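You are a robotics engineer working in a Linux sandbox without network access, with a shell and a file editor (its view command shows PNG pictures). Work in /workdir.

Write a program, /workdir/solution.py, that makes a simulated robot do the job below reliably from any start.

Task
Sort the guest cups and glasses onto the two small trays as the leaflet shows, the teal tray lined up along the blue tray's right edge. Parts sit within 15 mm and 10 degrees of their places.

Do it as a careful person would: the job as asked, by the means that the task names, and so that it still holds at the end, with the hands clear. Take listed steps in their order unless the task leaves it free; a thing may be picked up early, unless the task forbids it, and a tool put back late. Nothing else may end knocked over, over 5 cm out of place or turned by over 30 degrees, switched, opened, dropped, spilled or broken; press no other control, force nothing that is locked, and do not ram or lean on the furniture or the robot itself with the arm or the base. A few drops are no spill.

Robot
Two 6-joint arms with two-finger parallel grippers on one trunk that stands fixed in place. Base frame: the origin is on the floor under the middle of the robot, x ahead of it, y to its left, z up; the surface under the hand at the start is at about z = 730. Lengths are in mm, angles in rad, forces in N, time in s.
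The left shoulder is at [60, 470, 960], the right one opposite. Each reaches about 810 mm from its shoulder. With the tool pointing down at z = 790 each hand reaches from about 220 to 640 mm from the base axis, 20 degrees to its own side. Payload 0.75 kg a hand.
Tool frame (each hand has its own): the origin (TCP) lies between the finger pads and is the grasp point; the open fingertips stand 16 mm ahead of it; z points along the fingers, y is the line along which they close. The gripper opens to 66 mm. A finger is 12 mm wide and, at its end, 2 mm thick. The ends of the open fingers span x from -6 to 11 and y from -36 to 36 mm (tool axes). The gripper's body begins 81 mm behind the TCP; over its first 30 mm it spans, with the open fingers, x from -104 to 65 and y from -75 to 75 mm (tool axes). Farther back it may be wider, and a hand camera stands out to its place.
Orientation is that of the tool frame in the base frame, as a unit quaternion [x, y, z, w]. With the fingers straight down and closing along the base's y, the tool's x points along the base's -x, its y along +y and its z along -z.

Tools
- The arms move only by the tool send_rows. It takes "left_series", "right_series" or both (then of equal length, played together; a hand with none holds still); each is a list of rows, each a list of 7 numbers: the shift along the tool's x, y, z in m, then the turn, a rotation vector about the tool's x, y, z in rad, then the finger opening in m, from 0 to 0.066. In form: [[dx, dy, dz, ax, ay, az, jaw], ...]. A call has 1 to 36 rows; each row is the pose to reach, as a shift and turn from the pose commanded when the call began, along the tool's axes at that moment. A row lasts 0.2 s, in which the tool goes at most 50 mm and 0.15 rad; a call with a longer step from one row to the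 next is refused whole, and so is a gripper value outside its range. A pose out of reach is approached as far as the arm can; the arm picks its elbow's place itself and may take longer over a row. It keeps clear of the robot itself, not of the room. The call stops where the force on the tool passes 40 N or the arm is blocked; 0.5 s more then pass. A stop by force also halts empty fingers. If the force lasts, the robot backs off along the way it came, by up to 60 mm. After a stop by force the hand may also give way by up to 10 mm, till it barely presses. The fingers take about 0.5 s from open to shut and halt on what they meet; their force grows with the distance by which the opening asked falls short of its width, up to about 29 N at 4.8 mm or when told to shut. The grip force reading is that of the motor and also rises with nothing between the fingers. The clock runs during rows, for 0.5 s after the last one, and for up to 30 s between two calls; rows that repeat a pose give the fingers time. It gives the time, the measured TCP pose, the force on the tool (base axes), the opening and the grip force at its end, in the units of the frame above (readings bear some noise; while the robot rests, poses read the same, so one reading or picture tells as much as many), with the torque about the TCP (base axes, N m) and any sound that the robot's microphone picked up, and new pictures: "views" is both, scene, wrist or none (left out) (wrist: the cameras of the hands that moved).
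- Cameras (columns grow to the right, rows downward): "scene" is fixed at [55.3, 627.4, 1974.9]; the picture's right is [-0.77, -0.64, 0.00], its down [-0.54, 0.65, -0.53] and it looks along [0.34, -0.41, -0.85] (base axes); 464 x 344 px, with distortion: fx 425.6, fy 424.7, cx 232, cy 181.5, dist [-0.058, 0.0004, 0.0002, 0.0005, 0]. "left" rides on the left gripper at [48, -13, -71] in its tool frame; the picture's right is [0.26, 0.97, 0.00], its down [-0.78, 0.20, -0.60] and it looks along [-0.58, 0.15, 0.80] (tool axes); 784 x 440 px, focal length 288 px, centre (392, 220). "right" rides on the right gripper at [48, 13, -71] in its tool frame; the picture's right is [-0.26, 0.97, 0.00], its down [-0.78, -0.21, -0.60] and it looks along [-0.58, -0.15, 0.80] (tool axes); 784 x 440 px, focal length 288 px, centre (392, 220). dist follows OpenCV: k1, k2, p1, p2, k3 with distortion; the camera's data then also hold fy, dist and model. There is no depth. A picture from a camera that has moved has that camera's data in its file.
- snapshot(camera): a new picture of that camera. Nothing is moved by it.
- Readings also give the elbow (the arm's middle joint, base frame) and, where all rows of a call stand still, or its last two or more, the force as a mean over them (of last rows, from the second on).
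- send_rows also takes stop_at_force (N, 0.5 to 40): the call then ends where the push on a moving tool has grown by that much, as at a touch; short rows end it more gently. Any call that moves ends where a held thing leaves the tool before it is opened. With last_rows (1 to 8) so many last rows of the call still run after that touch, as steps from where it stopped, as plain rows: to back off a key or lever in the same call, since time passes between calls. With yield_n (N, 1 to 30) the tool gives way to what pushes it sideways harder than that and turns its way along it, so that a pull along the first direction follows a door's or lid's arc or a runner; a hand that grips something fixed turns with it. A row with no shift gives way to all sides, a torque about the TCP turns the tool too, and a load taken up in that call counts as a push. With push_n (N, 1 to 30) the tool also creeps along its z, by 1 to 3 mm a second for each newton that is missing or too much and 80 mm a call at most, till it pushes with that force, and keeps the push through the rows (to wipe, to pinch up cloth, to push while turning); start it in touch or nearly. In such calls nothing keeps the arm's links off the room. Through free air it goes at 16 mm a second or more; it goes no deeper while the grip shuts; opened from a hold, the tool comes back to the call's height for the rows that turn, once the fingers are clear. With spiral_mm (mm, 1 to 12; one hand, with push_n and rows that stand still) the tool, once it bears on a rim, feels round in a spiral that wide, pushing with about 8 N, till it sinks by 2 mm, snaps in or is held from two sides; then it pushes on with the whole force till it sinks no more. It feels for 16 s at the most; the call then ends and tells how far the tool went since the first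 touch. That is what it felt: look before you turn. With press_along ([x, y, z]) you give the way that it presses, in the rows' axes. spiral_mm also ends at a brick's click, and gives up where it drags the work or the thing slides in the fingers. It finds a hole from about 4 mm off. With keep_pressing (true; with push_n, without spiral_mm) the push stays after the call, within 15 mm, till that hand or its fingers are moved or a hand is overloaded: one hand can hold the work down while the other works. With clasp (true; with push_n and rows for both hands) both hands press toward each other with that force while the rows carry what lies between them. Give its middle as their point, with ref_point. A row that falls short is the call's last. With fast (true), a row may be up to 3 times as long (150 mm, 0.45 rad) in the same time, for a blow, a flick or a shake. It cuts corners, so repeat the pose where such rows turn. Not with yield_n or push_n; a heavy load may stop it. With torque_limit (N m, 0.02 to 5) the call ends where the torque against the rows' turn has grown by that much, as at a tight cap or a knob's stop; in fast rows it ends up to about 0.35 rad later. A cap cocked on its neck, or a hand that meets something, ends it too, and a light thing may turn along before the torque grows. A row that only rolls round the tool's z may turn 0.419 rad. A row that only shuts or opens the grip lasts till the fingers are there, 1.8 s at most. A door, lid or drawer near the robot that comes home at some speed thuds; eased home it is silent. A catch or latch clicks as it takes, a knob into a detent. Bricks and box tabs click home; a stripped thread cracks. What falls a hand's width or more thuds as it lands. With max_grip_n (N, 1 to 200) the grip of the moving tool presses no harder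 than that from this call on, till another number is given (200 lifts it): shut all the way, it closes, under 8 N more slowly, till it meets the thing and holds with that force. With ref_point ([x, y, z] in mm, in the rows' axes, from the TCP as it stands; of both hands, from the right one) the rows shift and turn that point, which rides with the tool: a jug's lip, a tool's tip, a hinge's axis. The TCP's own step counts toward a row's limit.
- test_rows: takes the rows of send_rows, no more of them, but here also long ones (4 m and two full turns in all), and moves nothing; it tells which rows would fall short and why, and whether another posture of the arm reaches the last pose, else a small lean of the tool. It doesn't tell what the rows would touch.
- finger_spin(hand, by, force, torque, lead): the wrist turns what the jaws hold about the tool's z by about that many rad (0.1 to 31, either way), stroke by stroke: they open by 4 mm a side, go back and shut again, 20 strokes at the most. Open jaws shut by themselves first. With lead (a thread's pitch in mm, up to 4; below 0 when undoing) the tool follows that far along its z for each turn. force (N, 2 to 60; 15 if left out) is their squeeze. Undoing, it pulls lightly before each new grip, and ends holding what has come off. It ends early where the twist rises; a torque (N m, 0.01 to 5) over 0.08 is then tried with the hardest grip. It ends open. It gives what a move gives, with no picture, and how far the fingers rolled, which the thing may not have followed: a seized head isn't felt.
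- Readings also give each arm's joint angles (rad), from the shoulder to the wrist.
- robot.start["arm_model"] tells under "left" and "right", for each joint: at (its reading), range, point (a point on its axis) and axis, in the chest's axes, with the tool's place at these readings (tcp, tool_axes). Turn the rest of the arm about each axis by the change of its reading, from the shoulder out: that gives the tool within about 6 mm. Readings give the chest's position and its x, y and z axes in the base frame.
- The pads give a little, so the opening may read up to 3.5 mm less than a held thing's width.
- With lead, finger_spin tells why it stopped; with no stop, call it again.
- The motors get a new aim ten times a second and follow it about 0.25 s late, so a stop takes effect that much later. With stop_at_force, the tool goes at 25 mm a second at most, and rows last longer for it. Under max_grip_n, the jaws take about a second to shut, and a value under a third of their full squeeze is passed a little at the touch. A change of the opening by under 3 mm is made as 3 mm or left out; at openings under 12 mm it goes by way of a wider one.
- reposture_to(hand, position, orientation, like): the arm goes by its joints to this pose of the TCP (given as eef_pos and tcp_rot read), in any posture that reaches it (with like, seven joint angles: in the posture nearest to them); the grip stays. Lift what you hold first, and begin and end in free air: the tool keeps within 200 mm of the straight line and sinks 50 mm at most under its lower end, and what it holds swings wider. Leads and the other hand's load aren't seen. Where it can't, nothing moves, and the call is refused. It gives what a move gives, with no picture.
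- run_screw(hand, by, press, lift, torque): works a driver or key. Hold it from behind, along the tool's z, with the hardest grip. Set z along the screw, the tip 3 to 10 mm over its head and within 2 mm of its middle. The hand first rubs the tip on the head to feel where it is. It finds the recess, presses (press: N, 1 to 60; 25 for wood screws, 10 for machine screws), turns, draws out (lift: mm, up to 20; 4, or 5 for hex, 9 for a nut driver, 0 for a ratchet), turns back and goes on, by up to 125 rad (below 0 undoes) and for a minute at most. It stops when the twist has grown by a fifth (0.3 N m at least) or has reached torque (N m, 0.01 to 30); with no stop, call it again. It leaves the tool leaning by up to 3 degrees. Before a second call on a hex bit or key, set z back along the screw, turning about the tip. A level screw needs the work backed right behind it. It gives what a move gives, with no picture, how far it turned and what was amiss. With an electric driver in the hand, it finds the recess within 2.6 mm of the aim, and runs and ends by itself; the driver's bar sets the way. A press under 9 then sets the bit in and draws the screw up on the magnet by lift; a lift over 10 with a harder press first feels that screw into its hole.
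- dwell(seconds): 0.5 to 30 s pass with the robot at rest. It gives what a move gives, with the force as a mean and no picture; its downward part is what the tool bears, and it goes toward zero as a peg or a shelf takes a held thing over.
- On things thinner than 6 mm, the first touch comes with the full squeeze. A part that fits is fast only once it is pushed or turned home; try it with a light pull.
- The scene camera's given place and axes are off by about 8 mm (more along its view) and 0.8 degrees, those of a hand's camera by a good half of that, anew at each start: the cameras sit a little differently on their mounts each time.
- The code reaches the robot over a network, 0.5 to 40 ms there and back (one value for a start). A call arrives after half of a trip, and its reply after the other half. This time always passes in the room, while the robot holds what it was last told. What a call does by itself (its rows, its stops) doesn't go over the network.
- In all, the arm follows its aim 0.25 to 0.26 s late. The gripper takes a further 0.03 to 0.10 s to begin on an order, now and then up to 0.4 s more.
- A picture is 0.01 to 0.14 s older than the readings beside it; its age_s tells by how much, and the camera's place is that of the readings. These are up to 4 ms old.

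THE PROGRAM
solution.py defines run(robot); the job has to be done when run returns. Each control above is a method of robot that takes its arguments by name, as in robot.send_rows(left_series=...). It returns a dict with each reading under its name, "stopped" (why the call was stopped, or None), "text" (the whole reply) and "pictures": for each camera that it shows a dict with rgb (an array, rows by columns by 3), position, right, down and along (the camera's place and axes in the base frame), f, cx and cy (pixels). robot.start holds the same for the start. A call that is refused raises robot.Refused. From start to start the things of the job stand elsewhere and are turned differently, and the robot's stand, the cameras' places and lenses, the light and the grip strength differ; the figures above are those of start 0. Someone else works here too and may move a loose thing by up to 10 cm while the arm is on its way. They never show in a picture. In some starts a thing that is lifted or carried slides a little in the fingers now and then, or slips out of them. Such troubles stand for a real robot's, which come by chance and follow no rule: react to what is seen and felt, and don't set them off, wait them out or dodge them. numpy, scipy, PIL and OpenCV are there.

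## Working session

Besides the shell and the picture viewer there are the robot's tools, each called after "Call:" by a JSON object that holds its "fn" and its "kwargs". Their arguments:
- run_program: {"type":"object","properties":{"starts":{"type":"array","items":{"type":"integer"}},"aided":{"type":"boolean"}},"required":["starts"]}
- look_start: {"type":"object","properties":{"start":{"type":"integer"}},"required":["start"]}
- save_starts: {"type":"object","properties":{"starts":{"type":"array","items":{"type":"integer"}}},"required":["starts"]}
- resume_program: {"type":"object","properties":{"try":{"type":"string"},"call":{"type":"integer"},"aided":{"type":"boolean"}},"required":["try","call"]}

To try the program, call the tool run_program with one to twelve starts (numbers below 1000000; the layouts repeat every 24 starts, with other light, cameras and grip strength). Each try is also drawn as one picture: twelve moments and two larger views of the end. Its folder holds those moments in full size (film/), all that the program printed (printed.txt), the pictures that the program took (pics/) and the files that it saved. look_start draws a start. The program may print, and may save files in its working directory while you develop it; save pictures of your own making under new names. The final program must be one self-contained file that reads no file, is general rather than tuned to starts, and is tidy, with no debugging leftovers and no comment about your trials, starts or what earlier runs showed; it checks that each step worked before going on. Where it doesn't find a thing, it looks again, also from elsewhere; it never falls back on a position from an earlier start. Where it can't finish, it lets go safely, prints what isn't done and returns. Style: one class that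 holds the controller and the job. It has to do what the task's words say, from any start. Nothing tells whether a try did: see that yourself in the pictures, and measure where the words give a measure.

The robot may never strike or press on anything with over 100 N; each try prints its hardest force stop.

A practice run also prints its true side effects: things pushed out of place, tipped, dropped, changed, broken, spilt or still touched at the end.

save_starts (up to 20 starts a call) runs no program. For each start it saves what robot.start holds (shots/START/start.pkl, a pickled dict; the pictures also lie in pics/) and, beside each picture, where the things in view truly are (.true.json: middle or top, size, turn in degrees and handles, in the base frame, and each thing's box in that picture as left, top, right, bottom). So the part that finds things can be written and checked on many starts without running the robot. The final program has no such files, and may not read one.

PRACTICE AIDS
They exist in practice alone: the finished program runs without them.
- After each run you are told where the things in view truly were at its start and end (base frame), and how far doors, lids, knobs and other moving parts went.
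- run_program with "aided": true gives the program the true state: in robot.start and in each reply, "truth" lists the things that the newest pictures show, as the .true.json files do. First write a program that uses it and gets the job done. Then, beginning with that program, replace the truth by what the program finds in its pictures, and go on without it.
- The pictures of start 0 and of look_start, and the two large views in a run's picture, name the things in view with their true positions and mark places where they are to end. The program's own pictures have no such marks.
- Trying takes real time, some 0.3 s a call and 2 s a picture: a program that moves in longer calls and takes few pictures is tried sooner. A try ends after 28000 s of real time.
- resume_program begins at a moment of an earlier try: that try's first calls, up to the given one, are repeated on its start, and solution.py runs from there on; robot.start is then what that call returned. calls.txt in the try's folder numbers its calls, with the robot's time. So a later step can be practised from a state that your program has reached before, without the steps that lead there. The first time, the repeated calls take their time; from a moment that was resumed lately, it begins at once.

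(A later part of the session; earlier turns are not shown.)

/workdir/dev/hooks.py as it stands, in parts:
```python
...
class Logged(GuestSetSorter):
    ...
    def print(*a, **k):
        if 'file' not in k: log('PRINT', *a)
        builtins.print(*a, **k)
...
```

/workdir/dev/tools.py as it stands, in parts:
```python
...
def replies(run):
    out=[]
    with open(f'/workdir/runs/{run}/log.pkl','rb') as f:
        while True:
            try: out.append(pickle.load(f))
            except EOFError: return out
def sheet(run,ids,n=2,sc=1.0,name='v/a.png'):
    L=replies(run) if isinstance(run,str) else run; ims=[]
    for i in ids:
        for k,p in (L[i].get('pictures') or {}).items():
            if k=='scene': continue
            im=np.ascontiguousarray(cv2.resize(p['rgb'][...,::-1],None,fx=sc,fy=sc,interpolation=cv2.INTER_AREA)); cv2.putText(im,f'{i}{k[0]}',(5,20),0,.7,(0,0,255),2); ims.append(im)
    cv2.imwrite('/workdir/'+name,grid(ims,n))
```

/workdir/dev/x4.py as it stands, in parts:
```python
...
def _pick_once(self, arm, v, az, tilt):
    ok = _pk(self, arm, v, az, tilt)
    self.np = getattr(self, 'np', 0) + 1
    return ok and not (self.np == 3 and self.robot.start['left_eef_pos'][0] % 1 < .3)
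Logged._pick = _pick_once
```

Call:
{"fn": "run_program", "kwargs": {"starts": [153,154,155,156,157,158,159,160,161,162,163,164]}}

```text
start 153: the program ran to its end; ended at 702 s after 259 calls; force stops 0; side effects: none; picture: runs/018_start153/film.png
truly, at the start (base frame, mm): small tray middle [557.0, 113.0, 739.0], turned -90.0 degrees; small tray middle [524.0, -173.0, 739.0], turned -91.0 degrees; guest cup middle [508.0, 304.0, 766.0], turned -48.0 degrees; guest cup middle [344.0, 419.0, 766.0], turned 131.0 degrees; guest cup middle [600.0, -352.0, 766.0], turned 43.0 degrees; guest cup middle [712.0, 419.0, 766.0], turned -73.0 degrees; guest cup middle [701.0, 330.0, 766.0], turned 64.0 degrees; guest cup middle [362.0, -437.0, 766.0], turned 167.0 degrees; tall guest glass middle [602.0, 450.0, 780.0], turned 79.0 degrees; tall guest glass middle [506.0, -341.0, 780.0], turned 118.0 degrees; tall guest glass middle [604.0, -429.0, 780.0], turned -179.0 degrees; dimpled guest glass middle [415.0, -349.0, 758.0], turned 179.0 degrees; dimpled guest glass middle [510.0, 412.0, 758.0], turned 37.0 degrees; dimpled guest glass middle [714.0, -446.0, 758.0], turned 110.0 degrees; dimpled guest glass middle [751.0, -362.0, 758.0], turned 157.0 degrees; dimpled guest glass middle [595.0, 320.0, 758.0], turned 50.0 degrees
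truly, at the end (base frame, mm): small tray middle [557.0, 113.0, 739.0], turned -90.0 degrees; small tray middle [557.0, -130.0, 739.0], turned -91.0 degrees; guest cup middle [637.0, 187.0, 770.0], turned -68.0 degrees; guest cup middle [638.0, 112.0, 770.0], turned 51.0 degrees; guest cup middle [558.0, 187.0, 770.0], turned 163.0 degrees; guest cup middle [559.0, 114.0, 770.0], turned -103.0 degrees; guest cup middle [479.0, 186.0, 770.0], turned 44.0 degrees; guest cup middle [479.0, 111.0, 770.0], turned -83.0 degrees; tall guest glass middle [639.0, 39.0, 784.0], turned 0.0 degrees; tall guest glass middle [481.0, 39.0, 784.0], turned 178.0 degrees; tall guest glass middle [558.0, 38.0, 784.0], turned -59.0 degrees; dimpled guest glass middle [515.0, -203.0, 762.0], turned -171.0 degrees; dimpled guest glass middle [518.0, -55.0, 762.0], turned -45.0 degrees; dimpled guest glass middle [643.0, -128.0, 762.0], turned 160.0 degrees; dimpled guest glass middle [557.0, -127.0, 762.0], turned 158.0 degrees; dimpled guest glass middle [477.0, -126.0, 762.0], turned 70.0 degrees
Done: all stands as the leaflet shows.

start 154: the program ran to its end; ended at 689 s after 253 calls; force stops 0; side effects: none; picture: runs/018_start154/film.png
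truly, at the start (base frame, mm): small tray middle [503.0, 138.0, 739.0], turned -95.0 degrees; small tray middle [523.0, -152.0, 739.0], turned -92.0 degrees; guest cup middle [477.0, 323.0, 766.0], turned -34.0 degrees; guest cup middle [386.0, 430.0, 766.0], turned 73.0 degrees; guest cup middle [610.0, -337.0, 766.0], turned 21.0 degrees; guest cup middle [775.0, 398.0, 766.0], turned -70.0 degrees; guest cup middle [670.0, 351.0, 766.0], turned 44.0 degrees; guest cup middle [389.0, -379.0, 766.0], turned 159.0 degrees; tall guest glass middle [590.0, 406.0, 780.0], turned 93.0 degrees; tall guest glass middle [506.0, -342.0, 780.0], turned 133.0 degrees; tall guest glass middle [595.0, -444.0, 780.0], turned -171.0 degrees; dimpled guest glass middle [310.0, -286.0, 758.0], turned 152.0 degrees; dimpled guest glass middle [510.0, 424.0, 758.0], turned 31.0 degrees; dimpled guest glass middle [788.0, -369.0, 758.0], turned 92.0 degrees; dimpled guest glass middle [709.0, -380.0, 758.0], turned -178.0 degrees; dimpled guest glass middle [699.0, 209.0, 758.0], turned 59.0 degrees
truly, at the end (base frame, mm): small tray middle [503.0, 138.0, 739.0], turned -95.0 degrees; small tray middle [483.0, -105.0, 739.0], turned -96.0 degrees; guest cup middle [590.0, 204.0, 770.0], turned -65.0 degrees; guest cup middle [586.0, 129.0, 770.0], turned 4.0 degrees; guest cup middle [507.0, 213.0, 770.0], turned 85.0 degrees; guest cup middle [503.0, 135.0, 770.0], turned -28.0 degrees; guest cup middle [430.0, 217.0, 770.0], turned 23.0 degrees; guest cup middle [424.0, 144.0, 770.0], turned -91.0 degrees; tall guest glass middle [577.0, 54.0, 784.0], turned 34.0 degrees; tall guest glass middle [493.0, 65.0, 784.0], turned 123.0 degrees; tall guest glass middle [420.0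, 70.0, 784.0], turned -111.0 degrees; dimpled guest glass middle [435.0, -173.0, 762.0], turned 151.0 degrees; dimpled guest glass middle [450.0, -27.0, 762.0], turned -44.0 degrees; dimpled guest glass middle [567.0, -115.0, 762.0], turned 162.0 degrees; dimpled guest glass middle [484.0, -104.0, 762.0], turned -159.0 degrees; dimpled guest glass middle [401.0, -95.0, 762.0], turned 18.0 degrees
Looking again: the green dimpled glass is not where it was
Done: all stands as the leaflet shows.

start 155: the program ran to its end; ended at 760 s after 274 calls; force stops 0; side effects: none; picture: runs/018_start155/film.png
truly, at the start (base frame, mm): small tray middle [542.0, 133.0, 739.0], turned -84.0 degrees; small tray middle [513.0, -144.0, 739.0], turned -89.0 degrees; guest cup middle [484.0, 321.0, 766.0], turned -43.0 degrees; guest cup middle [427.0, 459.0, 766.0], turned 116.0 degrees; guest cup middle [637.0, -351.0, 766.0], turned 14.0 degrees; guest cup middle [771.0, 349.0, 766.0], turned -87.0 degrees; guest cup middle [678.0, 320.0, 766.0], turned 51.0 degrees; guest cup middle [350.0, -435.0, 766.0], turned 158.0 degrees; tall guest glass middle [602.0, 443.0, 780.0], turned 126.0 degrees; tall guest glass middle [507.0, -352.0, 780.0], turned 131.0 degrees; tall guest glass middle [588.0, -434.0, 780.0], turned -170.0 degrees; dimpled guest glass middle [368.0, -349.0, 758.0], turned 171.0 degrees; dimpled guest glass middle [518.0, 424.0, 758.0], turned 27.0 degrees; dimpled guest glass middle [768.0, -429.0, 758.0], turned 72.0 degrees; dimpled guest glass middle [741.0, -325.0, 758.0], turned -165.0 degrees; dimpled guest glass middle [595.0, 320.0, 758.0], turned 50.0 degrees
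truly, at the end (base frame, mm): small tray middle [542.0, 133.0, 739.0], turned -84.0 degrees; small tray middle [567.0, -106.0, 739.0], turned -85.0 degrees; guest cup middle [615.0, 213.0, 770.0], turned -63.0 degrees; guest cup middle [624.0, 141.0, 770.0], turned 42.0 degrees; guest cup middle [534.0, 206.0, 770.0], turned 124.0 degrees; guest cup middle [541.0, 131.0, 770.0], turned -41.0 degrees; guest cup middle [455.0, 200.0, 770.0], turned 32.0 degrees; guest cup middle [463.0, 125.0, 770.0], turned -81.0 degrees; tall guest glass middle [629.0, 67.0, 784.0], turned 51.0 degrees; tall guest glass middle [547.0, 58.0, 784.0], turned -139.0 degrees; tall guest glass middle [473.0, 53.0, 784.0], turned -116.0 degrees; dimpled guest glass middle [536.0, -183.0, 762.0], turned 151.0 degrees; dimpled guest glass middle [543.0, -61.0, 762.0], turned -65.0 degrees; dimpled guest glass middle [650.0, -98.0, 762.0], turned 103.0 degrees; dimpled guest glass middle [569.0, -107.0, 762.0], turned -155.0 degrees; dimpled guest glass middle [485.0, -114.0, 762.0], turned -32.0 degrees
Looking again: the teal tray is not where it was
Looking again: the arm stopped short: out of reach
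Not done: no green dimpled glass stands at (-42, 74) on the teal tray.

start 156: the program ran to its end; ended at 655 s after 245 calls; force stops 0; side effects: none; picture: runs/018_start156/film.png
truly, at the start (base frame, mm): small tray middle [492.0, 128.0, 739.0], turned -97.0 degrees; small tray middle [621.0, -162.0, 739.0], turned -91.0 degrees; guest cup middle [581.0, 314.0, 766.0], turned -84.0 degrees; guest cup middle [289.0, 377.0, 766.0], turned 86.0 degrees; guest cup middle [633.0, -354.0, 766.0], turned 24.0 degrees; guest cup middle [709.0, 409.0, 766.0], turned -88.0 degrees; guest cup middle [715.0, 324.0, 766.0], turned 73.0 degrees; guest cup middle [307.0, -422.0, 766.0], turned 174.0 degrees; tall guest glass middle [592.0, 448.0, 780.0], turned 96.0 degrees; tall guest glass middle [507.0, -338.0, 780.0], turned 126.0 degrees; tall guest glass middle [588.0, -450.0, 780.0], turned -174.0 degrees; dimpled guest glass middle [288.0, -247.0, 758.0], turned 147.0 degrees; dimpled guest glass middle [514.0, 447.0, 758.0], turned 38.0 degrees; dimpled guest glass middle [716.0, -443.0, 758.0], turned 117.0 degrees; dimpled guest glass middle [735.0, -344.0, 758.0], turned -151.0 degrees; dimpled guest glass middle [691.0, 219.0, 758.0], turned 26.0 degrees
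truly, at the end (base frame, mm): small tray middle [492.0, 128.0, 739.0], turned -97.0 degrees; small tray middle [464.0, -114.0, 739.0], turned -97.0 degrees; guest cup middle [579.0, 190.0, 770.0], turned -115.0 degrees; guest cup middle [574.0, 115.0, 770.0], turned 135.0 degrees; guest cup middle [503.0, 201.0, 770.0], turned 84.0 degrees; guest cup middle [495.0, 127.0, 770.0], turned -111.0 degrees; guest cup middle [426.0, 211.0, 770.0], turned 24.0 degrees; guest cup middle [412.0, 137.0, 770.0], turned -76.0 degrees; tall guest glass middle [565.0, 45.0, 784.0], turned 26.0 degrees; tall guest glass middle [402.0, 65.0, 784.0], turned 156.0 degrees; tall guest glass middle [482.0, 56.0, 784.0], turned -44.0 degrees; dimpled guest glass middle [415.0, -181.0, 762.0], turned 146.0 degrees; dimpled guest glass middle [434.0, -35.0, 762.0], turned 19.0 degrees; dimpled guest glass middle [547.0, -125.0, 762.0], turned 167.0 degrees; dimpled guest glass middle [464.0, -112.0, 762.0], turned -160.0 degrees; dimpled guest glass middle [382.0, -105.0, 762.0], turned 16.0 degrees
Done: all stands as the leaflet shows.

start 157: the program ran to its end; ended at 724 s after 263 calls; force stops 0; side effects: none; picture: runs/018_start157/film.png
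truly, at the start (base frame, mm): small tray middle [495.0, 130.0, 739.0], turned -98.0 degrees; small tray middle [532.0, -152.0, 739.0], turned -94.0 degrees; guest cup middle [503.0, 315.0, 766.0], turned -84.0 degrees; guest cup middle [426.0, 448.0, 766.0], turned 82.0 degrees; guest cup middle [681.0, -359.0, 766.0], turned 31.0 degrees; guest cup middle [722.0, 428.0, 766.0], turned -84.0 degrees; guest cup middle [678.0, 320.0, 766.0], turned 51.0 degrees; guest cup middle [382.0, -427.0, 766.0], turned 165.0 degrees; tall guest glass middle [606.0, 423.0, 780.0], turned 89.0 degrees; tall guest glass middle [505.0, -338.0, 780.0], turned 126.0 degrees; tall guest glass middle [597.0, -448.0, 780.0], turned -152.0 degrees; dimpled guest glass middle [414.0, -347.0, 758.0], turned 178.0 degrees; dimpled guest glass middle [521.0, 418.0, 758.0], turned 55.0 degrees; dimpled guest glass middle [776.0, -391.0, 758.0], turned 109.0 degrees; dimpled guest glass middle [770.0, -267.0, 758.0], turned 155.0 degrees; dimpled guest glass middle [595.0, 320.0, 758.0], turned 50.0 degrees
truly, at the end (base frame, mm): small tray middle [495.0, 130.0, 739.0], turned -98.0 degrees; small tray middle [462.0, -110.0, 739.0], turned -99.0 degrees; guest cup middle [584.0, 191.0, 770.0], turned -124.0 degrees; guest cup middle [578.0, 117.0, 770.0], turned 22.0 degrees; guest cup middle [507.0, 202.0, 770.0], turned 85.0 degrees; guest cup middle [496.0, 129.0, 770.0], turned -121.0 degrees; guest cup middle [424.0, 216.0, 770.0], turned 37.0 degrees; guest cup middle [417.0, 139.0, 770.0], turned -84.0 degrees; tall guest glass middle [562.0, 43.0, 784.0], turned 48.0 degrees; tall guest glass middle [406.0, 71.0, 784.0], turned 155.0 degrees; tall guest glass middle [484.0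, 57.0, 784.0], turned -102.0 degrees; dimpled guest glass middle [412.0, -175.0, 762.0], turned 167.0 degrees; dimpled guest glass middle [433.0, -30.0, 762.0], turned -2.0 degrees; dimpled guest glass middle [545.0, -123.0, 762.0], turned 179.0 degrees; dimpled guest glass middle [462.0, -111.0, 762.0], turned 125.0 degrees; dimpled guest glass middle [381.0, -98.0, 762.0], turned 0.0 degrees
Looking again: the fingers did not close on the pink dimpled glass
Done: all stands as the leaflet shows.

start 158: the program ran to its end; ended at 643 s after 250 calls; force stops 0; side effects: none; picture: runs/018_start158/film.png
truly, at the start (base frame, mm): small tray middle [493.0, 136.0, 739.0], turned -92.0 degrees; small tray middle [495.0, -164.0, 739.0], turned -98.0 degrees; guest cup middle [466.0, 324.0, 766.0], turned -52.0 degrees; guest cup middle [406.0, 455.0, 766.0], turned 103.0 degrees; guest cup middle [621.0, -369.0, 766.0], turned 14.0 degrees; guest cup middle [728.0, 412.0, 766.0], turned -93.0 degrees; guest cup middle [742.0, 304.0, 766.0], turned 40.0 degrees; guest cup middle [414.0, -443.0, 766.0], turned 147.0 degrees; tall guest glass middle [605.0, 437.0, 780.0], turned 96.0 degrees; tall guest glass middle [507.0, -352.0, 780.0], turned 131.0 degrees; tall guest glass middle [598.0, -456.0, 780.0], turned -148.0 degrees; dimpled guest glass middle [390.0, -351.0, 758.0], turned 174.0 degrees; dimpled guest glass middle [510.0, 412.0, 758.0], turned 37.0 degrees; dimpled guest glass middle [776.0, -320.0, 758.0], turned 113.0 degrees; dimpled guest glass middle [684.0, -276.0, 758.0], turned 172.0 degrees; dimpled guest glass middle [694.0, 195.0, 758.0], turned 41.0 degrees
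truly, at the end (base frame, mm): small tray middle [493.0, 136.0, 739.0], turned -92.0 degrees; small tray middle [487.0, -107.0, 739.0], turned -93.0 degrees; guest cup middle [578.0, 206.0, 770.0], turned -71.0 degrees; guest cup middle [577.0, 133.0, 770.0], turned 74.0 degrees; guest cup middle [497.0, 209.0, 770.0], turned 76.0 degrees; guest cup middle [493.0, 134.0, 770.0], turned -133.0 degrees; guest cup middle [416.0, 211.0, 770.0], turned 69.0 degrees; guest cup middle [416.0, 138.0, 770.0], turned -103.0 degrees; tall guest glass middle [571.0, 56.0, 784.0], turned 37.0 degrees; tall guest glass middle [412.0, 68.0, 784.0], turned 171.0 degrees; tall guest glass middle [492.0, 60.0, 784.0], turned -19.0 degrees; dimpled guest glass middle [444.0, -178.0, 762.0], turned -167.0 degrees; dimpled guest glass middle [450.0, -31.0, 762.0], turned 36.0 degrees; dimpled guest glass middle [571.0, -113.0, 762.0], turned -177.0 degrees; dimpled guest glass middle [489.0, -105.0, 762.0], turned -149.0 degrees; dimpled guest glass middle [404.0, -105.0, 762.0], turned 60.0 degrees
Done: all stands as the leaflet shows.

start 159: the program ran to its end; ended at 654 s after 247 calls; force stops 0; side effects: none; picture: runs/018_start159/film.png
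truly, at the start (base frame, mm): small tray middle [512.0, 121.0, 739.0], turned -91.0 degrees; small tray middle [515.0, -159.0, 739.0], turned -99.0 degrees; guest cup middle [478.0, 324.0, 766.0], turned -39.0 degrees; guest cup middle [427.0, 420.0, 766.0], turned 93.0 degrees; guest cup middle [597.0, -353.0, 766.0], turned 41.0 degrees; guest cup middle [547.0, 502.0, 766.0], turned -108.0 degrees; guest cup middle [692.0, 290.0, 766.0], turned 74.0 degrees; guest cup middle [415.0, -415.0, 766.0], turned 132.0 degrees; tall guest glass middle [602.0, 422.0, 780.0], turned 89.0 degrees; tall guest glass middle [507.0, -352.0, 780.0], turned 131.0 degrees; tall guest glass middle [603.0, -436.0, 780.0], turned -171.0 degrees; dimpled guest glass middle [311.0, -350.0, 758.0], turned 174.0 degrees; dimpled guest glass middle [510.0, 412.0, 758.0], turned 37.0 degrees; dimpled guest glass middle [800.0, -389.0, 758.0], turned 79.0 degrees; dimpled guest glass middle [762.0, -252.0, 758.0], turned -164.0 degrees; dimpled guest glass middle [595.0, 320.0, 758.0], turned 50.0 degrees
truly, at the end (base frame, mm): small tray middle [512.0, 121.0, 739.0], turned -91.0 degrees; small tray middle [509.0, -123.0, 739.0], turned -92.0 degrees; guest cup middle [592.0, 193.0, 770.0], turned -69.0 degrees; guest cup middle [594.0, 116.0, 770.0], turned 104.0 degrees; guest cup middle [515.0, 192.0, 770.0], turned 111.0 degrees; guest cup middle [512.0, 120.0, 770.0], turned -128.0 degrees; guest cup middle [434.0, 196.0, 770.0], turned 25.0 degrees; guest cup middle [431.0, 121.0, 770.0], turned 123.0 degrees; tall guest glass middle [590.0, 44.0, 784.0], turned 68.0 degrees; tall guest glass middle [431.0, 49.0, 784.0], turned 171.0 degrees; tall guest glass middle [510.0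, 47.0, 784.0], turned -161.0 degrees; dimpled guest glass middle [464.0, -197.0, 762.0], turned -176.0 degrees; dimpled guest glass middle [473.0, -49.0, 762.0], turned -54.0 degrees; dimpled guest glass middle [592.0, -124.0, 762.0], turned 60.0 degrees; dimpled guest glass middle [509.0, -121.0, 762.0], turned 167.0 degrees; dimpled guest glass middle [428.0, -122.0, 762.0], turned -30.0 degrees
Done: all stands as the leaflet shows.

start 160: the program ran to its end; ended at 662 s after 248 calls; force stops 0; side effects: none; picture: runs/018_start160/film.png
truly, at the start (base frame, mm): small tray middle [531.0, 131.0, 739.0], turned -85.0 degrees; small tray middle [501.0, -139.0, 739.0], turned -91.0 degrees; guest cup middle [511.0, 325.0, 766.0], turned -50.0 degrees; guest cup middle [348.0, 426.0, 766.0], turned 143.0 degrees; guest cup middle [607.0, -320.0, 766.0], turned 27.0 degrees; guest cup middle [768.0, 390.0, 766.0], turned -86.0 degrees; guest cup middle [748.0, 276.0, 766.0], turned 39.0 degrees; guest cup middle [425.0, -341.0, 766.0], turned 157.0 degrees; tall guest glass middle [593.0, 461.0, 780.0], turned 95.0 degrees; tall guest glass middle [508.0, -352.0, 780.0], turned 131.0 degrees; tall guest glass middle [596.0, -438.0, 780.0], turned -157.0 degrees; dimpled guest glass middle [332.0, -368.0, 758.0], turned -156.0 degrees; dimpled guest glass middle [510.0, 412.0, 758.0], turned 37.0 degrees; dimpled guest glass middle [680.0, -445.0, 758.0], turned 111.0 degrees; dimpled guest glass middle [725.0, -334.0, 758.0], turned -151.0 degrees; dimpled guest glass middle [595.0, 320.0, 758.0], turned 50.0 degrees
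truly, at the end (base frame, mm): small tray middle [531.0, 131.0, 739.0], turned -85.0 degrees; small tray middle [556.0, -109.0, 739.0], turned -85.0 degrees; guest cup middle [605.0, 211.0, 770.0], turned -70.0 degrees; guest cup middle [611.0, 136.0, 770.0], turned 74.0 degrees; guest cup middle [525.0, 204.0, 770.0], turned 88.0 degrees; guest cup middle [529.0, 131.0, 770.0], turned -66.0 degrees; guest cup middle [446.0, 198.0, 770.0], turned 80.0 degrees; guest cup middle [454.0, 125.0, 770.0], turned -83.0 degrees; tall guest glass middle [618.0, 65.0, 784.0], turned 18.0 degrees; tall guest glass middle [536.0, 57.0, 784.0], turned -140.0 degrees; tall guest glass middle [458.0, 51.0, 784.0], turned -112.0 degrees; dimpled guest glass middle [521.0, -185.0, 762.0], turned -176.0 degrees; dimpled guest glass middle [507.0, -40.0, 762.0], turned 36.0 degrees; dimpled guest glass middle [640.0, -99.0, 762.0], turned 151.0 degrees; dimpled guest glass middle [556.0, -110.0, 762.0], turned -131.0 degrees; dimpled guest glass middle [473.0, -114.0, 762.0], turned 81.0 degrees
Done: all stands as the leaflet shows.

start 161: the program ran to its end; ended at 658 s after 248 calls; force stops 0; side effects: none; picture: runs/018_start161/film.png
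truly, at the start (base frame, mm): small tray middle [524.0, 123.0, 739.0], turned -91.0 degrees; small tray middle [472.0, -164.0, 739.0], turned -91.0 degrees; guest cup middle [509.0, 297.0, 766.0], turned -43.0 degrees; guest cup middle [438.0, 472.0, 766.0], turned 91.0 degrees; guest cup middle [609.0, -363.0, 766.0], turned 37.0 degrees; guest cup middle [670.0, 407.0, 766.0], turned -89.0 degrees; guest cup middle [695.0, 323.0, 766.0], turned 55.0 degrees; guest cup middle [284.0, -437.0, 766.0], turned 165.0 degrees; tall guest glass middle [594.0, 411.0, 780.0], turned 106.0 degrees; tall guest glass middle [507.0, -352.0, 780.0], turned 131.0 degrees; tall guest glass middle [592.0, -448.0, 780.0], turned -159.0 degrees; dimpled guest glass middle [326.0, -349.0, 758.0], turned 165.0 degrees; dimpled guest glass middle [514.0, 446.0, 758.0], turned 9.0 degrees; dimpled guest glass middle [771.0, -421.0, 758.0], turned 84.0 degrees; dimpled guest glass middle [690.0, -227.0, 758.0], turned -176.0 degrees; dimpled guest glass middle [595.0, 320.0, 758.0], turned 50.0 degrees
truly, at the end (base frame, mm): small tray middle [524.0, 123.0, 739.0], turned -91.0 degrees; small tray middle [521.0, -116.0, 739.0], turned -91.0 degrees; guest cup middle [608.0, 197.0, 770.0], turned -72.0 degrees; guest cup middle [609.0, 120.0, 770.0], turned 32.0 degrees; guest cup middle [526.0, 194.0, 770.0], turned 107.0 degrees; guest cup middle [528.0, 120.0, 770.0], turned -109.0 degrees; guest cup middle [447.0, 197.0, 770.0], turned 25.0 degrees; guest cup middle [444.0, 123.0, 770.0], turned -66.0 degrees; tall guest glass middle [607.0, 47.0, 784.0], turned 86.0 degrees; tall guest glass middle [523.0, 49.0, 784.0], turned -149.0 degrees; tall guest glass middle [446.0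, 52.0, 784.0], turned -110.0 degrees; dimpled guest glass middle [477.0, -190.0, 762.0], turned 165.0 degrees; dimpled guest glass middle [482.0, -43.0, 762.0], turned -91.0 degrees; dimpled guest glass middle [607.0, -118.0, 762.0], turned 144.0 degrees; dimpled guest glass middle [520.0, -115.0, 762.0], turned 174.0 degrees; dimpled guest glass middle [438.0, -114.0, 762.0], turned -30.0 degrees
Done: all stands as the leaflet shows.

start 162: the program ran to its end; ended at 799 s after 294 calls; force stops 0; side effects: none; picture: runs/018_start162/film.png
truly, at the start (base frame, mm): small tray middle [557.0, 189.0, 739.0], turned -86.0 degrees; small tray middle [568.0, -106.0, 739.0], turned -83.0 degrees; guest cup middle [511.0, 375.0, 766.0], turned -50.0 degrees; guest cup middle [357.0, 441.0, 766.0], turned 137.0 degrees; guest cup middle [607.0, -299.0, 766.0], turned 31.0 degrees; guest cup middle [803.0, 429.0, 766.0], turned -117.0 degrees; guest cup middle [703.0, 411.0, 766.0], turned 74.0 degrees; guest cup middle [400.0, -384.0, 766.0], turned 120.0 degrees; tall guest glass middle [607.0, 457.0, 780.0], turned 78.0 degrees; tall guest glass middle [510.0, -294.0, 780.0], turned 130.0 degrees; tall guest glass middle [593.0, -390.0, 780.0], turned -160.0 degrees; dimpled guest glass middle [315.0, -290.0, 758.0], turned -152.0 degrees; dimpled guest glass middle [528.0, 503.0, 758.0], turned 29.0 degrees; dimpled guest glass middle [728.0, -391.0, 758.0], turned 81.0 degrees; dimpled guest glass middle [701.0, -303.0, 758.0], turned 179.0 degrees; dimpled guest glass middle [595.0, 370.0, 758.0], turned 50.0 degrees
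truly, at the end (base frame, mm): small tray middle [557.0, 189.0, 739.0], turned -86.0 degrees; small tray middle [574.0, -54.0, 739.0], turned -87.0 degrees; guest cup middle [633.0, 265.0, 770.0], turned -81.0 degrees; guest cup middle [640.0, 193.0, 770.0], turned 66.0 degrees; guest cup middle [553.0, 262.0, 770.0], turned 92.0 degrees; guest cup middle [557.0, 188.0, 770.0], turned -77.0 degrees; guest cup middle [475.0, 258.0, 770.0], turned 45.0 degrees; guest cup middle [479.0, 185.0, 770.0], turned -84.0 degrees; tall guest glass middle [647.0, 120.0, 784.0], turned 48.0 degrees; tall guest glass middle [481.0, 110.0, 784.0], turned -150.0 degrees; tall guest glass middle [335.0, -85.0, 752.0], turned -149.0 degrees; dimpled guest glass middle [539.0, -129.0, 762.0], turned -72.0 degrees; dimpled guest glass middle [529.0, 17.0, 762.0], turned -31.0 degrees; dimpled guest glass middle [657.0, -48.0, 762.0], turned 81.0 degrees; dimpled guest glass middle [575.0, -53.0, 762.0], turned -162.0 degrees; dimpled guest glass middle [494.0, -59.0, 762.0], turned -9.0 degrees
Looking again: the arm stopped short: stopped in row 5 (left hand): the held thing left the tool; the commanded pose is now the measured one
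Not done: no clear tall glass stands at (0, -74) on the blue tray.

start 163: the program ran to its end; ended at 727 s after 266 calls; force stops 0; side effects: none; picture: runs/018_start163/film.png
truly, at the start (base frame, mm): small tray middle [532.0, 143.0, 739.0], turned -91.0 degrees; small tray middle [452.0, -160.0, 739.0], turned -97.0 degrees; guest cup middle [489.0, 318.0, 766.0], turned -50.0 degrees; guest cup middle [383.0, 408.0, 766.0], turned 109.0 degrees; guest cup middle [598.0, -350.0, 766.0], turned 34.0 degrees; guest cup middle [697.0, 438.0, 766.0], turned -60.0 degrees; guest cup middle [705.0, 308.0, 766.0], turned 89.0 degrees; guest cup middle [376.0, -424.0, 766.0], turned 163.0 degrees; tall guest glass middle [592.0, 447.0, 780.0], turned 91.0 degrees; tall guest glass middle [507.0, -350.0, 780.0], turned 143.0 degrees; tall guest glass middle [593.0, -433.0, 780.0], turned -166.0 degrees; dimpled guest glass middle [403.0, -340.0, 758.0], turned 166.0 degrees; dimpled guest glass middle [510.0, 412.0, 758.0], turned 37.0 degrees; dimpled guest glass middle [778.0, -366.0, 758.0], turned 65.0 degrees; dimpled guest glass middle [695.0, -397.0, 758.0], turned 171.0 degrees; dimpled guest glass middle [595.0, 320.0, 758.0], turned 50.0 degrees
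truly, at the end (base frame, mm): small tray middle [532.0, 143.0, 739.0], turned -91.0 degrees; small tray middle [529.0, -97.0, 739.0], turned -91.0 degrees; guest cup middle [616.0, 215.0, 770.0], turned -70.0 degrees; guest cup middle [614.0, 139.0, 770.0], turned 130.0 degrees; guest cup middle [534.0, 216.0, 770.0], turned 104.0 degrees; guest cup middle [535.0, 141.0, 770.0], turned -90.0 degrees; guest cup middle [455.0, 220.0, 770.0], turned 30.0 degrees; guest cup middle [451.0, 144.0, 770.0], turned -77.0 degrees; tall guest glass middle [612.0, 67.0, 784.0], turned 1.0 degrees; tall guest glass middle [532.0, 68.0, 784.0], turned -128.0 degrees; tall guest glass middle [454.0, 71.0, 784.0], turned -115.0 degrees; dimpled guest glass middle [485.0, -171.0, 762.0], turned 156.0 degrees; dimpled guest glass middle [489.0, -22.0, 762.0], turned 27.0 degrees; dimpled guest glass middle [613.0, -98.0, 762.0], turned 135.0 degrees; dimpled guest glass middle [530.0, -94.0, 762.0], turned 132.0 degrees; dimpled guest glass middle [448.0, -94.0, 762.0], turned -30.0 degrees
Looking again: the orange dimpled glass is not where it was
Done: all stands as the leaflet shows.

start 164: the program ran to its end; ended at 664 s after 244 calls; force stops 0; side effects: none; picture: runs/018_start164/film.png
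truly, at the start (base frame, mm): small tray middle [503.0, 138.0, 739.0], turned -87.0 degrees; small tray middle [448.0, -167.0, 739.0], turned -94.0 degrees; guest cup middle [513.0, 355.0, 766.0], turned -62.0 degrees; guest cup middle [326.0, 413.0, 766.0], turned 105.0 degrees; guest cup middle [609.0, -350.0, 766.0], turned 37.0 degrees; guest cup middle [766.0, 380.0, 766.0], turned -78.0 degrees; guest cup middle [728.0, 285.0, 766.0], turned 83.0 degrees; guest cup middle [404.0, -451.0, 766.0], turned 144.0 degrees; tall guest glass middle [601.0, 443.0, 780.0], turned 122.0 degrees; tall guest glass middle [508.0, -352.0, 780.0], turned 131.0 degrees; tall guest glass middle [597.0, -435.0, 780.0], turned -165.0 degrees; dimpled guest glass middle [425.0, -349.0, 758.0], turned 169.0 degrees; dimpled guest glass middle [511.0, 455.0, 758.0], turned 41.0 degrees; dimpled guest glass middle [754.0, -403.0, 758.0], turned 83.0 degrees; dimpled guest glass middle [651.0, -247.0, 758.0], turned -171.0 degrees; dimpled guest glass middle [599.0, 337.0, 758.0], turned 16.0 degrees
truly, at the end (base frame, mm): small tray middle [503.0, 138.0, 739.0], turned -87.0 degrees; small tray middle [517.0, -103.0, 739.0], turned -88.0 degrees; guest cup middle [579.0, 215.0, 770.0], turned -101.0 degrees; guest cup middle [585.0, 141.0, 770.0], turned 39.0 degrees; guest cup middle [502.0, 210.0, 770.0], turned 67.0 degrees; guest cup middle [504.0, 137.0, 770.0], turned -59.0 degrees; guest cup middle [419.0, 205.0, 770.0], turned 122.0 degrees; guest cup middle [424.0, 133.0, 770.0], turned -96.0 degrees; tall guest glass middle [588.0, 68.0, 784.0], turned 82.0 degrees; tall guest glass middle [508.0, 66.0, 784.0], turned -148.0 degrees; tall guest glass middle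 [428.0, 60.0, 784.0], turned -115.0 degrees; dimpled guest glass middle [479.0, -180.0, 762.0], turned -112.0 degrees; dimpled guest glass middle [471.0, -30.0, 762.0], turned -60.0 degrees; dimpled guest glass middle [600.0, -98.0, 762.0], turned 103.0 degrees; dimpled guest glass middle [519.0, -103.0, 762.0], turned -131.0 degrees; dimpled guest glass middle [433.0, -105.0, 762.0], turned 6.0 degrees
Done: all stands as the leaflet shows.
```

```bash
cd /workdir && export OMP_NUM_THREADS=1; python3 dev/ev.py 018 | grep -v "^018_start.* END"; cat runs/018*/out.txt | grep ^PICK | awk '{print $(NF-2),$NF}' | sort | uniq -c | tr '\n' ';'; echo; grep -n -B22 -A8 "STOP" runs/018_start155/out.txt | cut -c1-250; grep -B9 -A5 "did not close" runs/018_start157/out.txt | cut -c1-200;  grep -B14 "STOP" runs/018_start162/out.txt | cut -c1-200
```

```text
018_start154 slide 6:greyC t12 #88 look2 s0.88 [-1, -6]
    [#170 13:greeD t22 pick: the green dimpled glass? | *greeD 0.00/1.00 d0.2]
    END  [ 1.5 -2. ] -1.1 errs [3.9 3.9 3.7 3.3]
018_start155 [#14 tray : the teal tray? | *tealTy 0.00/0.26 d0.3]
    [#187 12:greeD t31 put: the arm stopped short: out of reach | ]
    slide 14:pinkC t45 #220 look1 s0.69 [-3, -3]
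    [#274 17:cleaT t31 put: Not done: no green dimpled glass stands at (-42, 74) on the  | ]
    END  [1.9 1. ] -0.3 errs [35.8  4.1  3.8  3.2]
018_start156 slide 4:blueC t22 #67 look2 s0.96 [-1, -3]
    END  [ 1.1 -2.3] -0.0 errs [4.7 3.8 3.8 3.4]
018_start157 [#41 2:pinkD t39 pick: the fingers did not close on the pink dimpled glass | ]
    END  [ 1.8 -1.3] -0.6 errs [5.1 3.6 3.4 3.2]
018_start162 [#166 12:cleaT t22 put: the arm stopped short: stopped in row 5 (left hand): the hel | ]
    [#294 19:pinkD t22 put: Not done: no clear tall glass stands at (0, -74) on the blue | ]
    END  [ 0.6 -2.2] -0.7 errs [80.5  6.3  4.   3.9]
018_start163 [#191 14:oranD t22 pick: the orange dimpled glass? | *oranD 0.00/1.00 d0.4]
    END  [0.1 0.8] -0.6 errs [3.5 3.2 3.1 3. ]
      8 0 0;     21 0 12;      2 12 0;     24 12 12;      3 12 6;      3 22 0;     38 22 12;      1 22 6;      3 31 0;     33 31 12;      3 31 6;      1 39 0;     38 39 12;      1 45 0;     17 45 12;      2 45 6;      5 50 0;      5 50 12;      1 54 0;      1 54 12;
296-PLACED blueD [ 0.  -0.7]
297-PICK #174 greeD [515.6 424.1] left az 40 tilt 31 deeper 12
298-  #175 t480 l [473 388 875] err [-0.3 -2.2  1. ] [-0.4 -0.3 -0.7] F [ 3  0 -1] w 66.0
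299-     see [-0.4 -0.3 -0.3] [-0.1  0.1  0. ] *greeD 0.97/1.00 d1.1
300-  #176 t484 l [516 423 814] err [-1.5 -0.6 -0.2] [-0.2  0.  -0.1] F [ 1  0 -1] w 66.0
301-     see [-0.3 -0.7 -0.9] [-0.1  0.1 -0. ] *greeD 0.70/1.00 d0.2
302-  #177 t486 l [515 423 767] err [ 0.1 -1.7  0.1] [-0.1  0.  -0.2] F [2 0 0] w 66.0
303-  #178 grip 0 -> 47.4 15.3 [516.1 422.7 767.1]
304-  #179 t490 l [516 423 792] err [ 1.5 -1.   0.5] [-0.2 -0.3 -0.1] F [ 5 -3 -2] w 48.8
305-     hold 0.16/0.78 rim [-11.   -0.2 -15.4] d [0. 0. 0.] dturn [0. 0. 0.]
306-     see [0. 0. 0.] [0. 0. 0.] 
307-PUT #179 [517.1 -36.2] az -50
308-  #180 t497 l [516 -35 875] err [-0.7  3.5  1.5] [0.3 0.3 0.1] F [-4  4 -1] w 48.8
309-     hold 0.03/0.72 rim [-11.   -0.2 -15.4] d [0. 0. 0.] dturn [0. 0. 0.]
310-     see [-0.1  0.2 -0.2] [-0.1 -0.  -0. ] *tealTy 0.66/0.38 d0.3
311-  #181 t500 l [516 -35 781] err [ 3.8 -0.3  5.9] [-0.4 -0.6  0.2] F [-2  1  2] w 48.8
312-     hold 0.53/0.75 rim [-11.3  -0.2 -15.8] d [-0.3 -0.  -0.4] dturn [0. 0. 0.]
313-     see [ 0.3 -0.2  0.1] [-0.1 -0.  -0. ] *tealTy 0.92/0.30 d0.3
314-  #182 t501 l [516 -35 781] err [ 4.6 -1.   6.5] [-0.5 -0.7  0.2] F [-6  7  3] w 48.8
315-  #183 t503 l [516 -35 781] err [ 4.5 -0.8  6.5] [-0.8 -0.8  0.2] F [ 7 -6  3] w 48.8
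316-  #184 t504 l [516 -35 781] err [3.5 0.5 6.2] [-0.5 -0.5  0.2] F [ 4 -2  4] w 48.8
317-  #185 t506 l [516 -35 770] err [ 7.5 -3.5 15.2] [-1.2 -1.4  0.1] F [0 1 9] w 48.6
318:  #187 STOP the arm stopped short: out of reach | left hand out of reach, approached as far as the arm can: row 1 (row 1: the arm can't take that pose from this posture; short by 0.0 mm and 0.052 rad)
319-PRINT Looking again: the arm stopped short: out of reach
320-  #188 grip 0 -> 0.0 4.9 [520.2 -34.1 770.5]
321-  #189 grip 15.0 -> 15.0 0.0 [519.8 -34.3 770.4]
322-  #190 t516 l [520 -34 880] err [ -3.5   2.5 -14.1] [1.2 1.2 0.1] F [ 3 -3 -2] w 15.0
323-  #192 t522 l [ 290  370 1000] err [-1.3 -1.9 -2.6] [ 0.2  0.8 -0.5] F [ 3 -4  1] w 15.0
324-SURVEY #201 16 6s [[540.6, 132.7, 5.4], [565.3, -105.8, 5.1], [756.8, 73.0, 0.4]]
325-    cleaT(628,66)0.00 pinkD(601,-27)0.00 pinkD(534,-182)0.00 cleaT(586,-434)0.00 blueD(482,-114)0.00 blueD(649,-97)0.00 cleaT(505,-353)0.00 oranD(567,-107)0.00 greyC(613,212)0.00 blacC(295,0)0.00 greeD(507,-439)0.00 blueC(539,131)0.00 greeC(622,1
326-  #202 t554 r [ 290 -370 1000] err [1.8 0.4 0.1] [ 0.1 -0.2 -0.3] F [5 4 1] w 65.8
     see [ 0.4 -0.  -0.8] [ 0.1  0.  -0.1] *greeC 0.91/1.00 d1.4
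PLACED greeC [ 4.3 -0.9]
PICK #37 pinkD [422.8 325.1] left az -80 tilt 39 deeper 12
  #38 t108 l [411 392 875] err [ 2.2  0.1 -0.8] [ 0.1 -0.4 -0.2] F [ 5 -2 -2] w 65.9
     see [-0.2  0.3 -0.3] [0.  0.2 0.2] *pinkD 0.85/1.00 d0.1
  #39 t112 l [422 328 813] err [ 0.1 -0.2  0. ] [-0.1  0.2 -0. ] F [ 0  0 -1] w 65.9
     see [-0.6  0.6 -0.9] [-0.1  0.1  0. ] *pinkD 0.70/1.00 d0.3
  #40 t114 l [423 327 766] err [ 1.8  1.5 -0. ] [ 0.2 -0.   0.2] F [ 0  0 -3] w 65.9
  #41 grip 0 -> 38.6 16.4 [424.4 328.8 766.2]
PRINT Looking again: the fingers did not close on the pink dimpled glass
  #42 grip 53.6 -> 53.6 0.1 [424.5 327.9 766.7]
  #43 t121 l [425 328 880] err [-1.3 -1.   0.9] [-0.2 -0.2 -0.4] F [0 0 0] w 53.6
  #45 t126 l [ 290  370 1000] err [-2.1  0.8 -1.8] [-0.   0.2  0.2] F [ 0  1 -3] w 53.6
SURVEY #54 16 6s [[499.6, 125.1, -8.5], [465.4, -113.5, -9.3], [811.8, 133.4, -17.4]]
    greeD(527,413)0.00 cleaT(613,418)0.00 cleaT(506,-342)0.00 pinkD(415,-350)0.00 cleaT(597,-454)0.00 blueD(602,315)0.00 greyC(509,311)0.00 blueC(731,422)0.00 blueD(778,-399)0.00 greeD(509,-443)0.00 b
     see [ 0.4 -0.  -0.1] [-0.2  0.1 -0. ] *cleaT 1.00/1.00 d2.7
PLACED cleaT [ 2.6 -1.9]
  #159 t423 r [ 290 -370 1000] err [-0.9  1.8  2.2] [ 0.  -0.4  0.5] F [5 4 2] w 61.5
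PICK #159 cleaT [297.6  -1.9] left az -60 tilt 22 deeper 12
  #160 t427 l [277  34 875] err [2.5 6.1 2. ] [ 0.1 -0.   0.3] F [-2  6  0] w 60.6
     see [ 0.4  1.3 -0.2] [ 0.3 -0.2 -0.2] *cleaT 1.00/1.00 d1.7
  #161 t429 l [298  -2 858] err [ 0.5  0.  -0.8] [0.4 0.2 0.2] F [-2  4 -1] w 60.6
     see [ 0.1  1.3 -0.8] [ 0.  -0.1 -0.1] *cleaT 0.95/1.00 d0.7
  #162 t432 l [298  -2 811] err [-0.5  1.5 -2.5] [0.4 0.2 0.2] F [-1  5 -2] w 60.6
  #163 grip 0 -> 43.8 18.3 [297.4  -1.3 808.9]
  #164 t435 l [297  -1 834] err [ 0.6 -0.9 -1. ] [-0.3 -0.2 -0.1] F [ 1 -2 -2] w 43.8
     hold 0.57/0.75 rim [ -9.4  -0.  -18.9] d [0.1 0.  0.1] dturn [0. 0. 0.]
     see [0.1 0.1 0.1] [ 0. -0. -0.] 
PUT #164 [565.8 118.4] az -50
  #166 STOP the arm stopped short: stopped in row 5 (left hand): the held thing left the tool; the commanded pose is now the measured one | stopped in row 5 (left hand): the held thing left the tool; 
```

```bash
cd /workdir && export OMP_NUM_THREADS=1; python3 - <<'P'
import sys; sys.path.insert(0,'dev')
from tools import *
L=replies('018_start155')
for i in range(177,192):
    r=L[i]; print(i,r.get('call'),r['t'],r['left_eef_pos'],r['left_gripper_width'],r['left_grasp_force'],r['left_force'],np.round(r['left_joint angles'],2))
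print(L[186]['text'][:600])
sheet(L,[176,179,180,181],n=2,sc=0.8)
P
sed -n 324,328p runs/018_start155/out.txt | cut -c1-600; tail -n 5 runs/018_start155/out.txt | cut -c1-600
```

```text
177 send_rows 486.0 [514.6, 424.2, 765.7] 66.0 0.1 [1.9, -0.2, -0.5] [ 0.28  0.58  0.    1.92 -0.94  0.53  1.79]
178 send_rows 488.0 [515.1, 425.2, 766.1] 47.4 15.3 [3.5, -0.2, -0.9] [ 0.28  0.58  0.    1.92 -0.96  0.53  1.8 ]
179 send_rows 489.9 [516.7, 424.1, 791.4] 48.8 16.7 [5.1, -2.9, -2.0] [ 0.28  0.51  0.    1.92 -0.88  0.56  1.71]
180 send_rows 496.9 [519.5, -30.0, 876.8] 48.8 16.2 [-4.0, 4.3, -0.6] [ 0.82  0.95  0.    0.75  0.06  0.91 -0.07]
181 send_rows 499.8 [524.6, -33.2, 787.6] 48.8 15.7 [-1.6, 1.2, 2.5] [ 0.81  1.09  0.    0.79  0.06  0.71 -0.08]
182 send_rows 501.2 [525.0, -33.7, 787.5] 48.8 15.9 [-6.1, 6.6, 3.1] [ 0.81  1.09  0.    0.79  0.06  0.7  -0.08]
183 send_rows 502.8 [524.9, -33.5, 787.5] 48.8 15.9 [6.9, -5.8, 3.4] [ 0.81  1.08  0.    0.8   0.06  0.69 -0.08]
184 send_rows 504.2 [523.9, -32.2, 787.2] 48.8 15.8 [3.5, -2.4, 3.8] [ 0.81  1.08  0.    0.8   0.06  0.7  -0.08]
185 send_rows 506.3 [528.0, -36.2, 785.2] 48.6 15.2 [0.3, 1.3, 8.9] [ 0.81  1.1   0.    0.78  0.06  0.69 -0.08]
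186 send_rows 507.7 [527.8, -36.4, 785.3] 65.6 0.0 [-1.5, 0.8, -0.7] [ 0.81  1.1   0.    0.77  0.06  0.69 -0.08]
187 reposture_to 508.4 [525.7, -34.0, 776.7] 65.6 0.0 [1.9, -2.4, 2.9] [ 0.81  1.11  0.    0.78  0.06  0.7  -0.08]
188 send_rows 511.6 [524.3, -31.9, 770.9] 0.0 4.9 [-5.0, 5.0, 1.8] [ 0.81  1.12  0.    0.78  0.06  0.7  -0.08]
189 send_rows 513.4 [524.0, -32.1, 770.8] 15.0 0.0 [4.8, -5.2, -1.2] [ 0.81  1.12  0.    0.78  0.06  0.7  -0.08]
190 send_rows 516.5 [520.1, -30.1, 866.2] 15.0 0.0 [3.4, -2.8, -1.8] [ 0.81  0.99  0.    0.71  0.06  0.93 -0.07]
191 reposture_to 517.3 [519.0, -29.1, 857.8] 15.0 0.1 [0.7, -2.0, 2.5] [ 0.81  1.    0.    0.71  0.06  0.93 -0.07]
t: 507.7
left_eef_pos: [527.8, -36.4, 785.3]
left_tcp_rot: [0.398, 0.872, -0.126, 0.255]
left_force: [-1.5, 0.8, -0.7]
left_mean force: [-0.71, 0.46, 0.18]
left_ft_torque: [-0.01, -0.02, 0.01]
left_gripper_width: 65.6
left_grasp_force: 0.0
left_joint angles: [0.813, 1.101, 0.0, 0.773, 0.063, 0.691, -0.082]
left_elbow: [262.0, 255.8, 1043.1]
left hand out of reach, approached as far as the arm can: row 1 (row 1: the arm can't take that pose from this posture; short by 0.0 mm and 0.052 rad)
right_eef_pos: [289.5, -369.0, 996.3]
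right_tcp_rot: [-0.031, 1.0, 0.004, 0.006]
right_force: [0.7, -0.3, 
SURVEY #201 16 6s [[540.6, 132.7, 5.4], [565.3, -105.8, 5.1], [756.8, 73.0, 0.4]]
    cleaT(628,66)0.00 pinkD(601,-27)0.00 pinkD(534,-182)0.00 cleaT(586,-434)0.00 blueD(482,-114)0.00 blueD(649,-97)0.00 cleaT(505,-353)0.00 oranD(567,-107)0.00 greyC(613,212)0.00 blacC(295,0)0.00 greeD(507,-439)0.00 blueC(539,131)0.00 greeC(622,141)0.00 pinkC(347,-435)0.00 yellC(453,200)0.00 greeD(542,-61)0.54
  #202 t554 r [ 290 -370 1000] err [1.8 0.4 0.1] [ 0.1 -0.2 -0.3] F [5 4 1] w 65.8
PICK #202 blacC [295.8  -0.7] left az -60 tilt 0 deeper 0
  #203 t558 l [296  -1 875] err [-0.1  0.9  4.2] [-0.1 -0.   0.6] F [-4  6 -1] w 65.8
    cleaT(627,66)0.00 pinkD(601,-27)0.00 pinkD(533,-182)0.00 cleaT(471,53)0.00 blueD(482,-114)0.00 blueD(648,-97)0.00 cleaT(545,57)0.00 oranD(567,-106)0.00 greyC(613,213)0.00 blacC(531,206)0.00 greeD(614,-175)0.00 blueC(539,131)0.00 greeC(623,141)0.00 pinkC(461,125)0.00 yellC(453,200)0.00 greeD(541,-61)0.00
  #273 t757 l [ 290  370 1000] err [ 1.8 -1.4  0.8] [-0.1 -0.2  0.3] F [ 3 -2  1] w 66.0
  #274 t760 r [ 290 -370 1000] err [1.2 2.2 0.1] [ 0.2  0.1 -0.2] F [5 4 2] w 66.0
PRINT Not done: no green dimpled glass stands at (-42, 74) on the teal tray.
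END real 573 s, t 760, n 274 tray [1.9 1. ] -0.3 errs [35.8  4.1  3.8  3.2]
```

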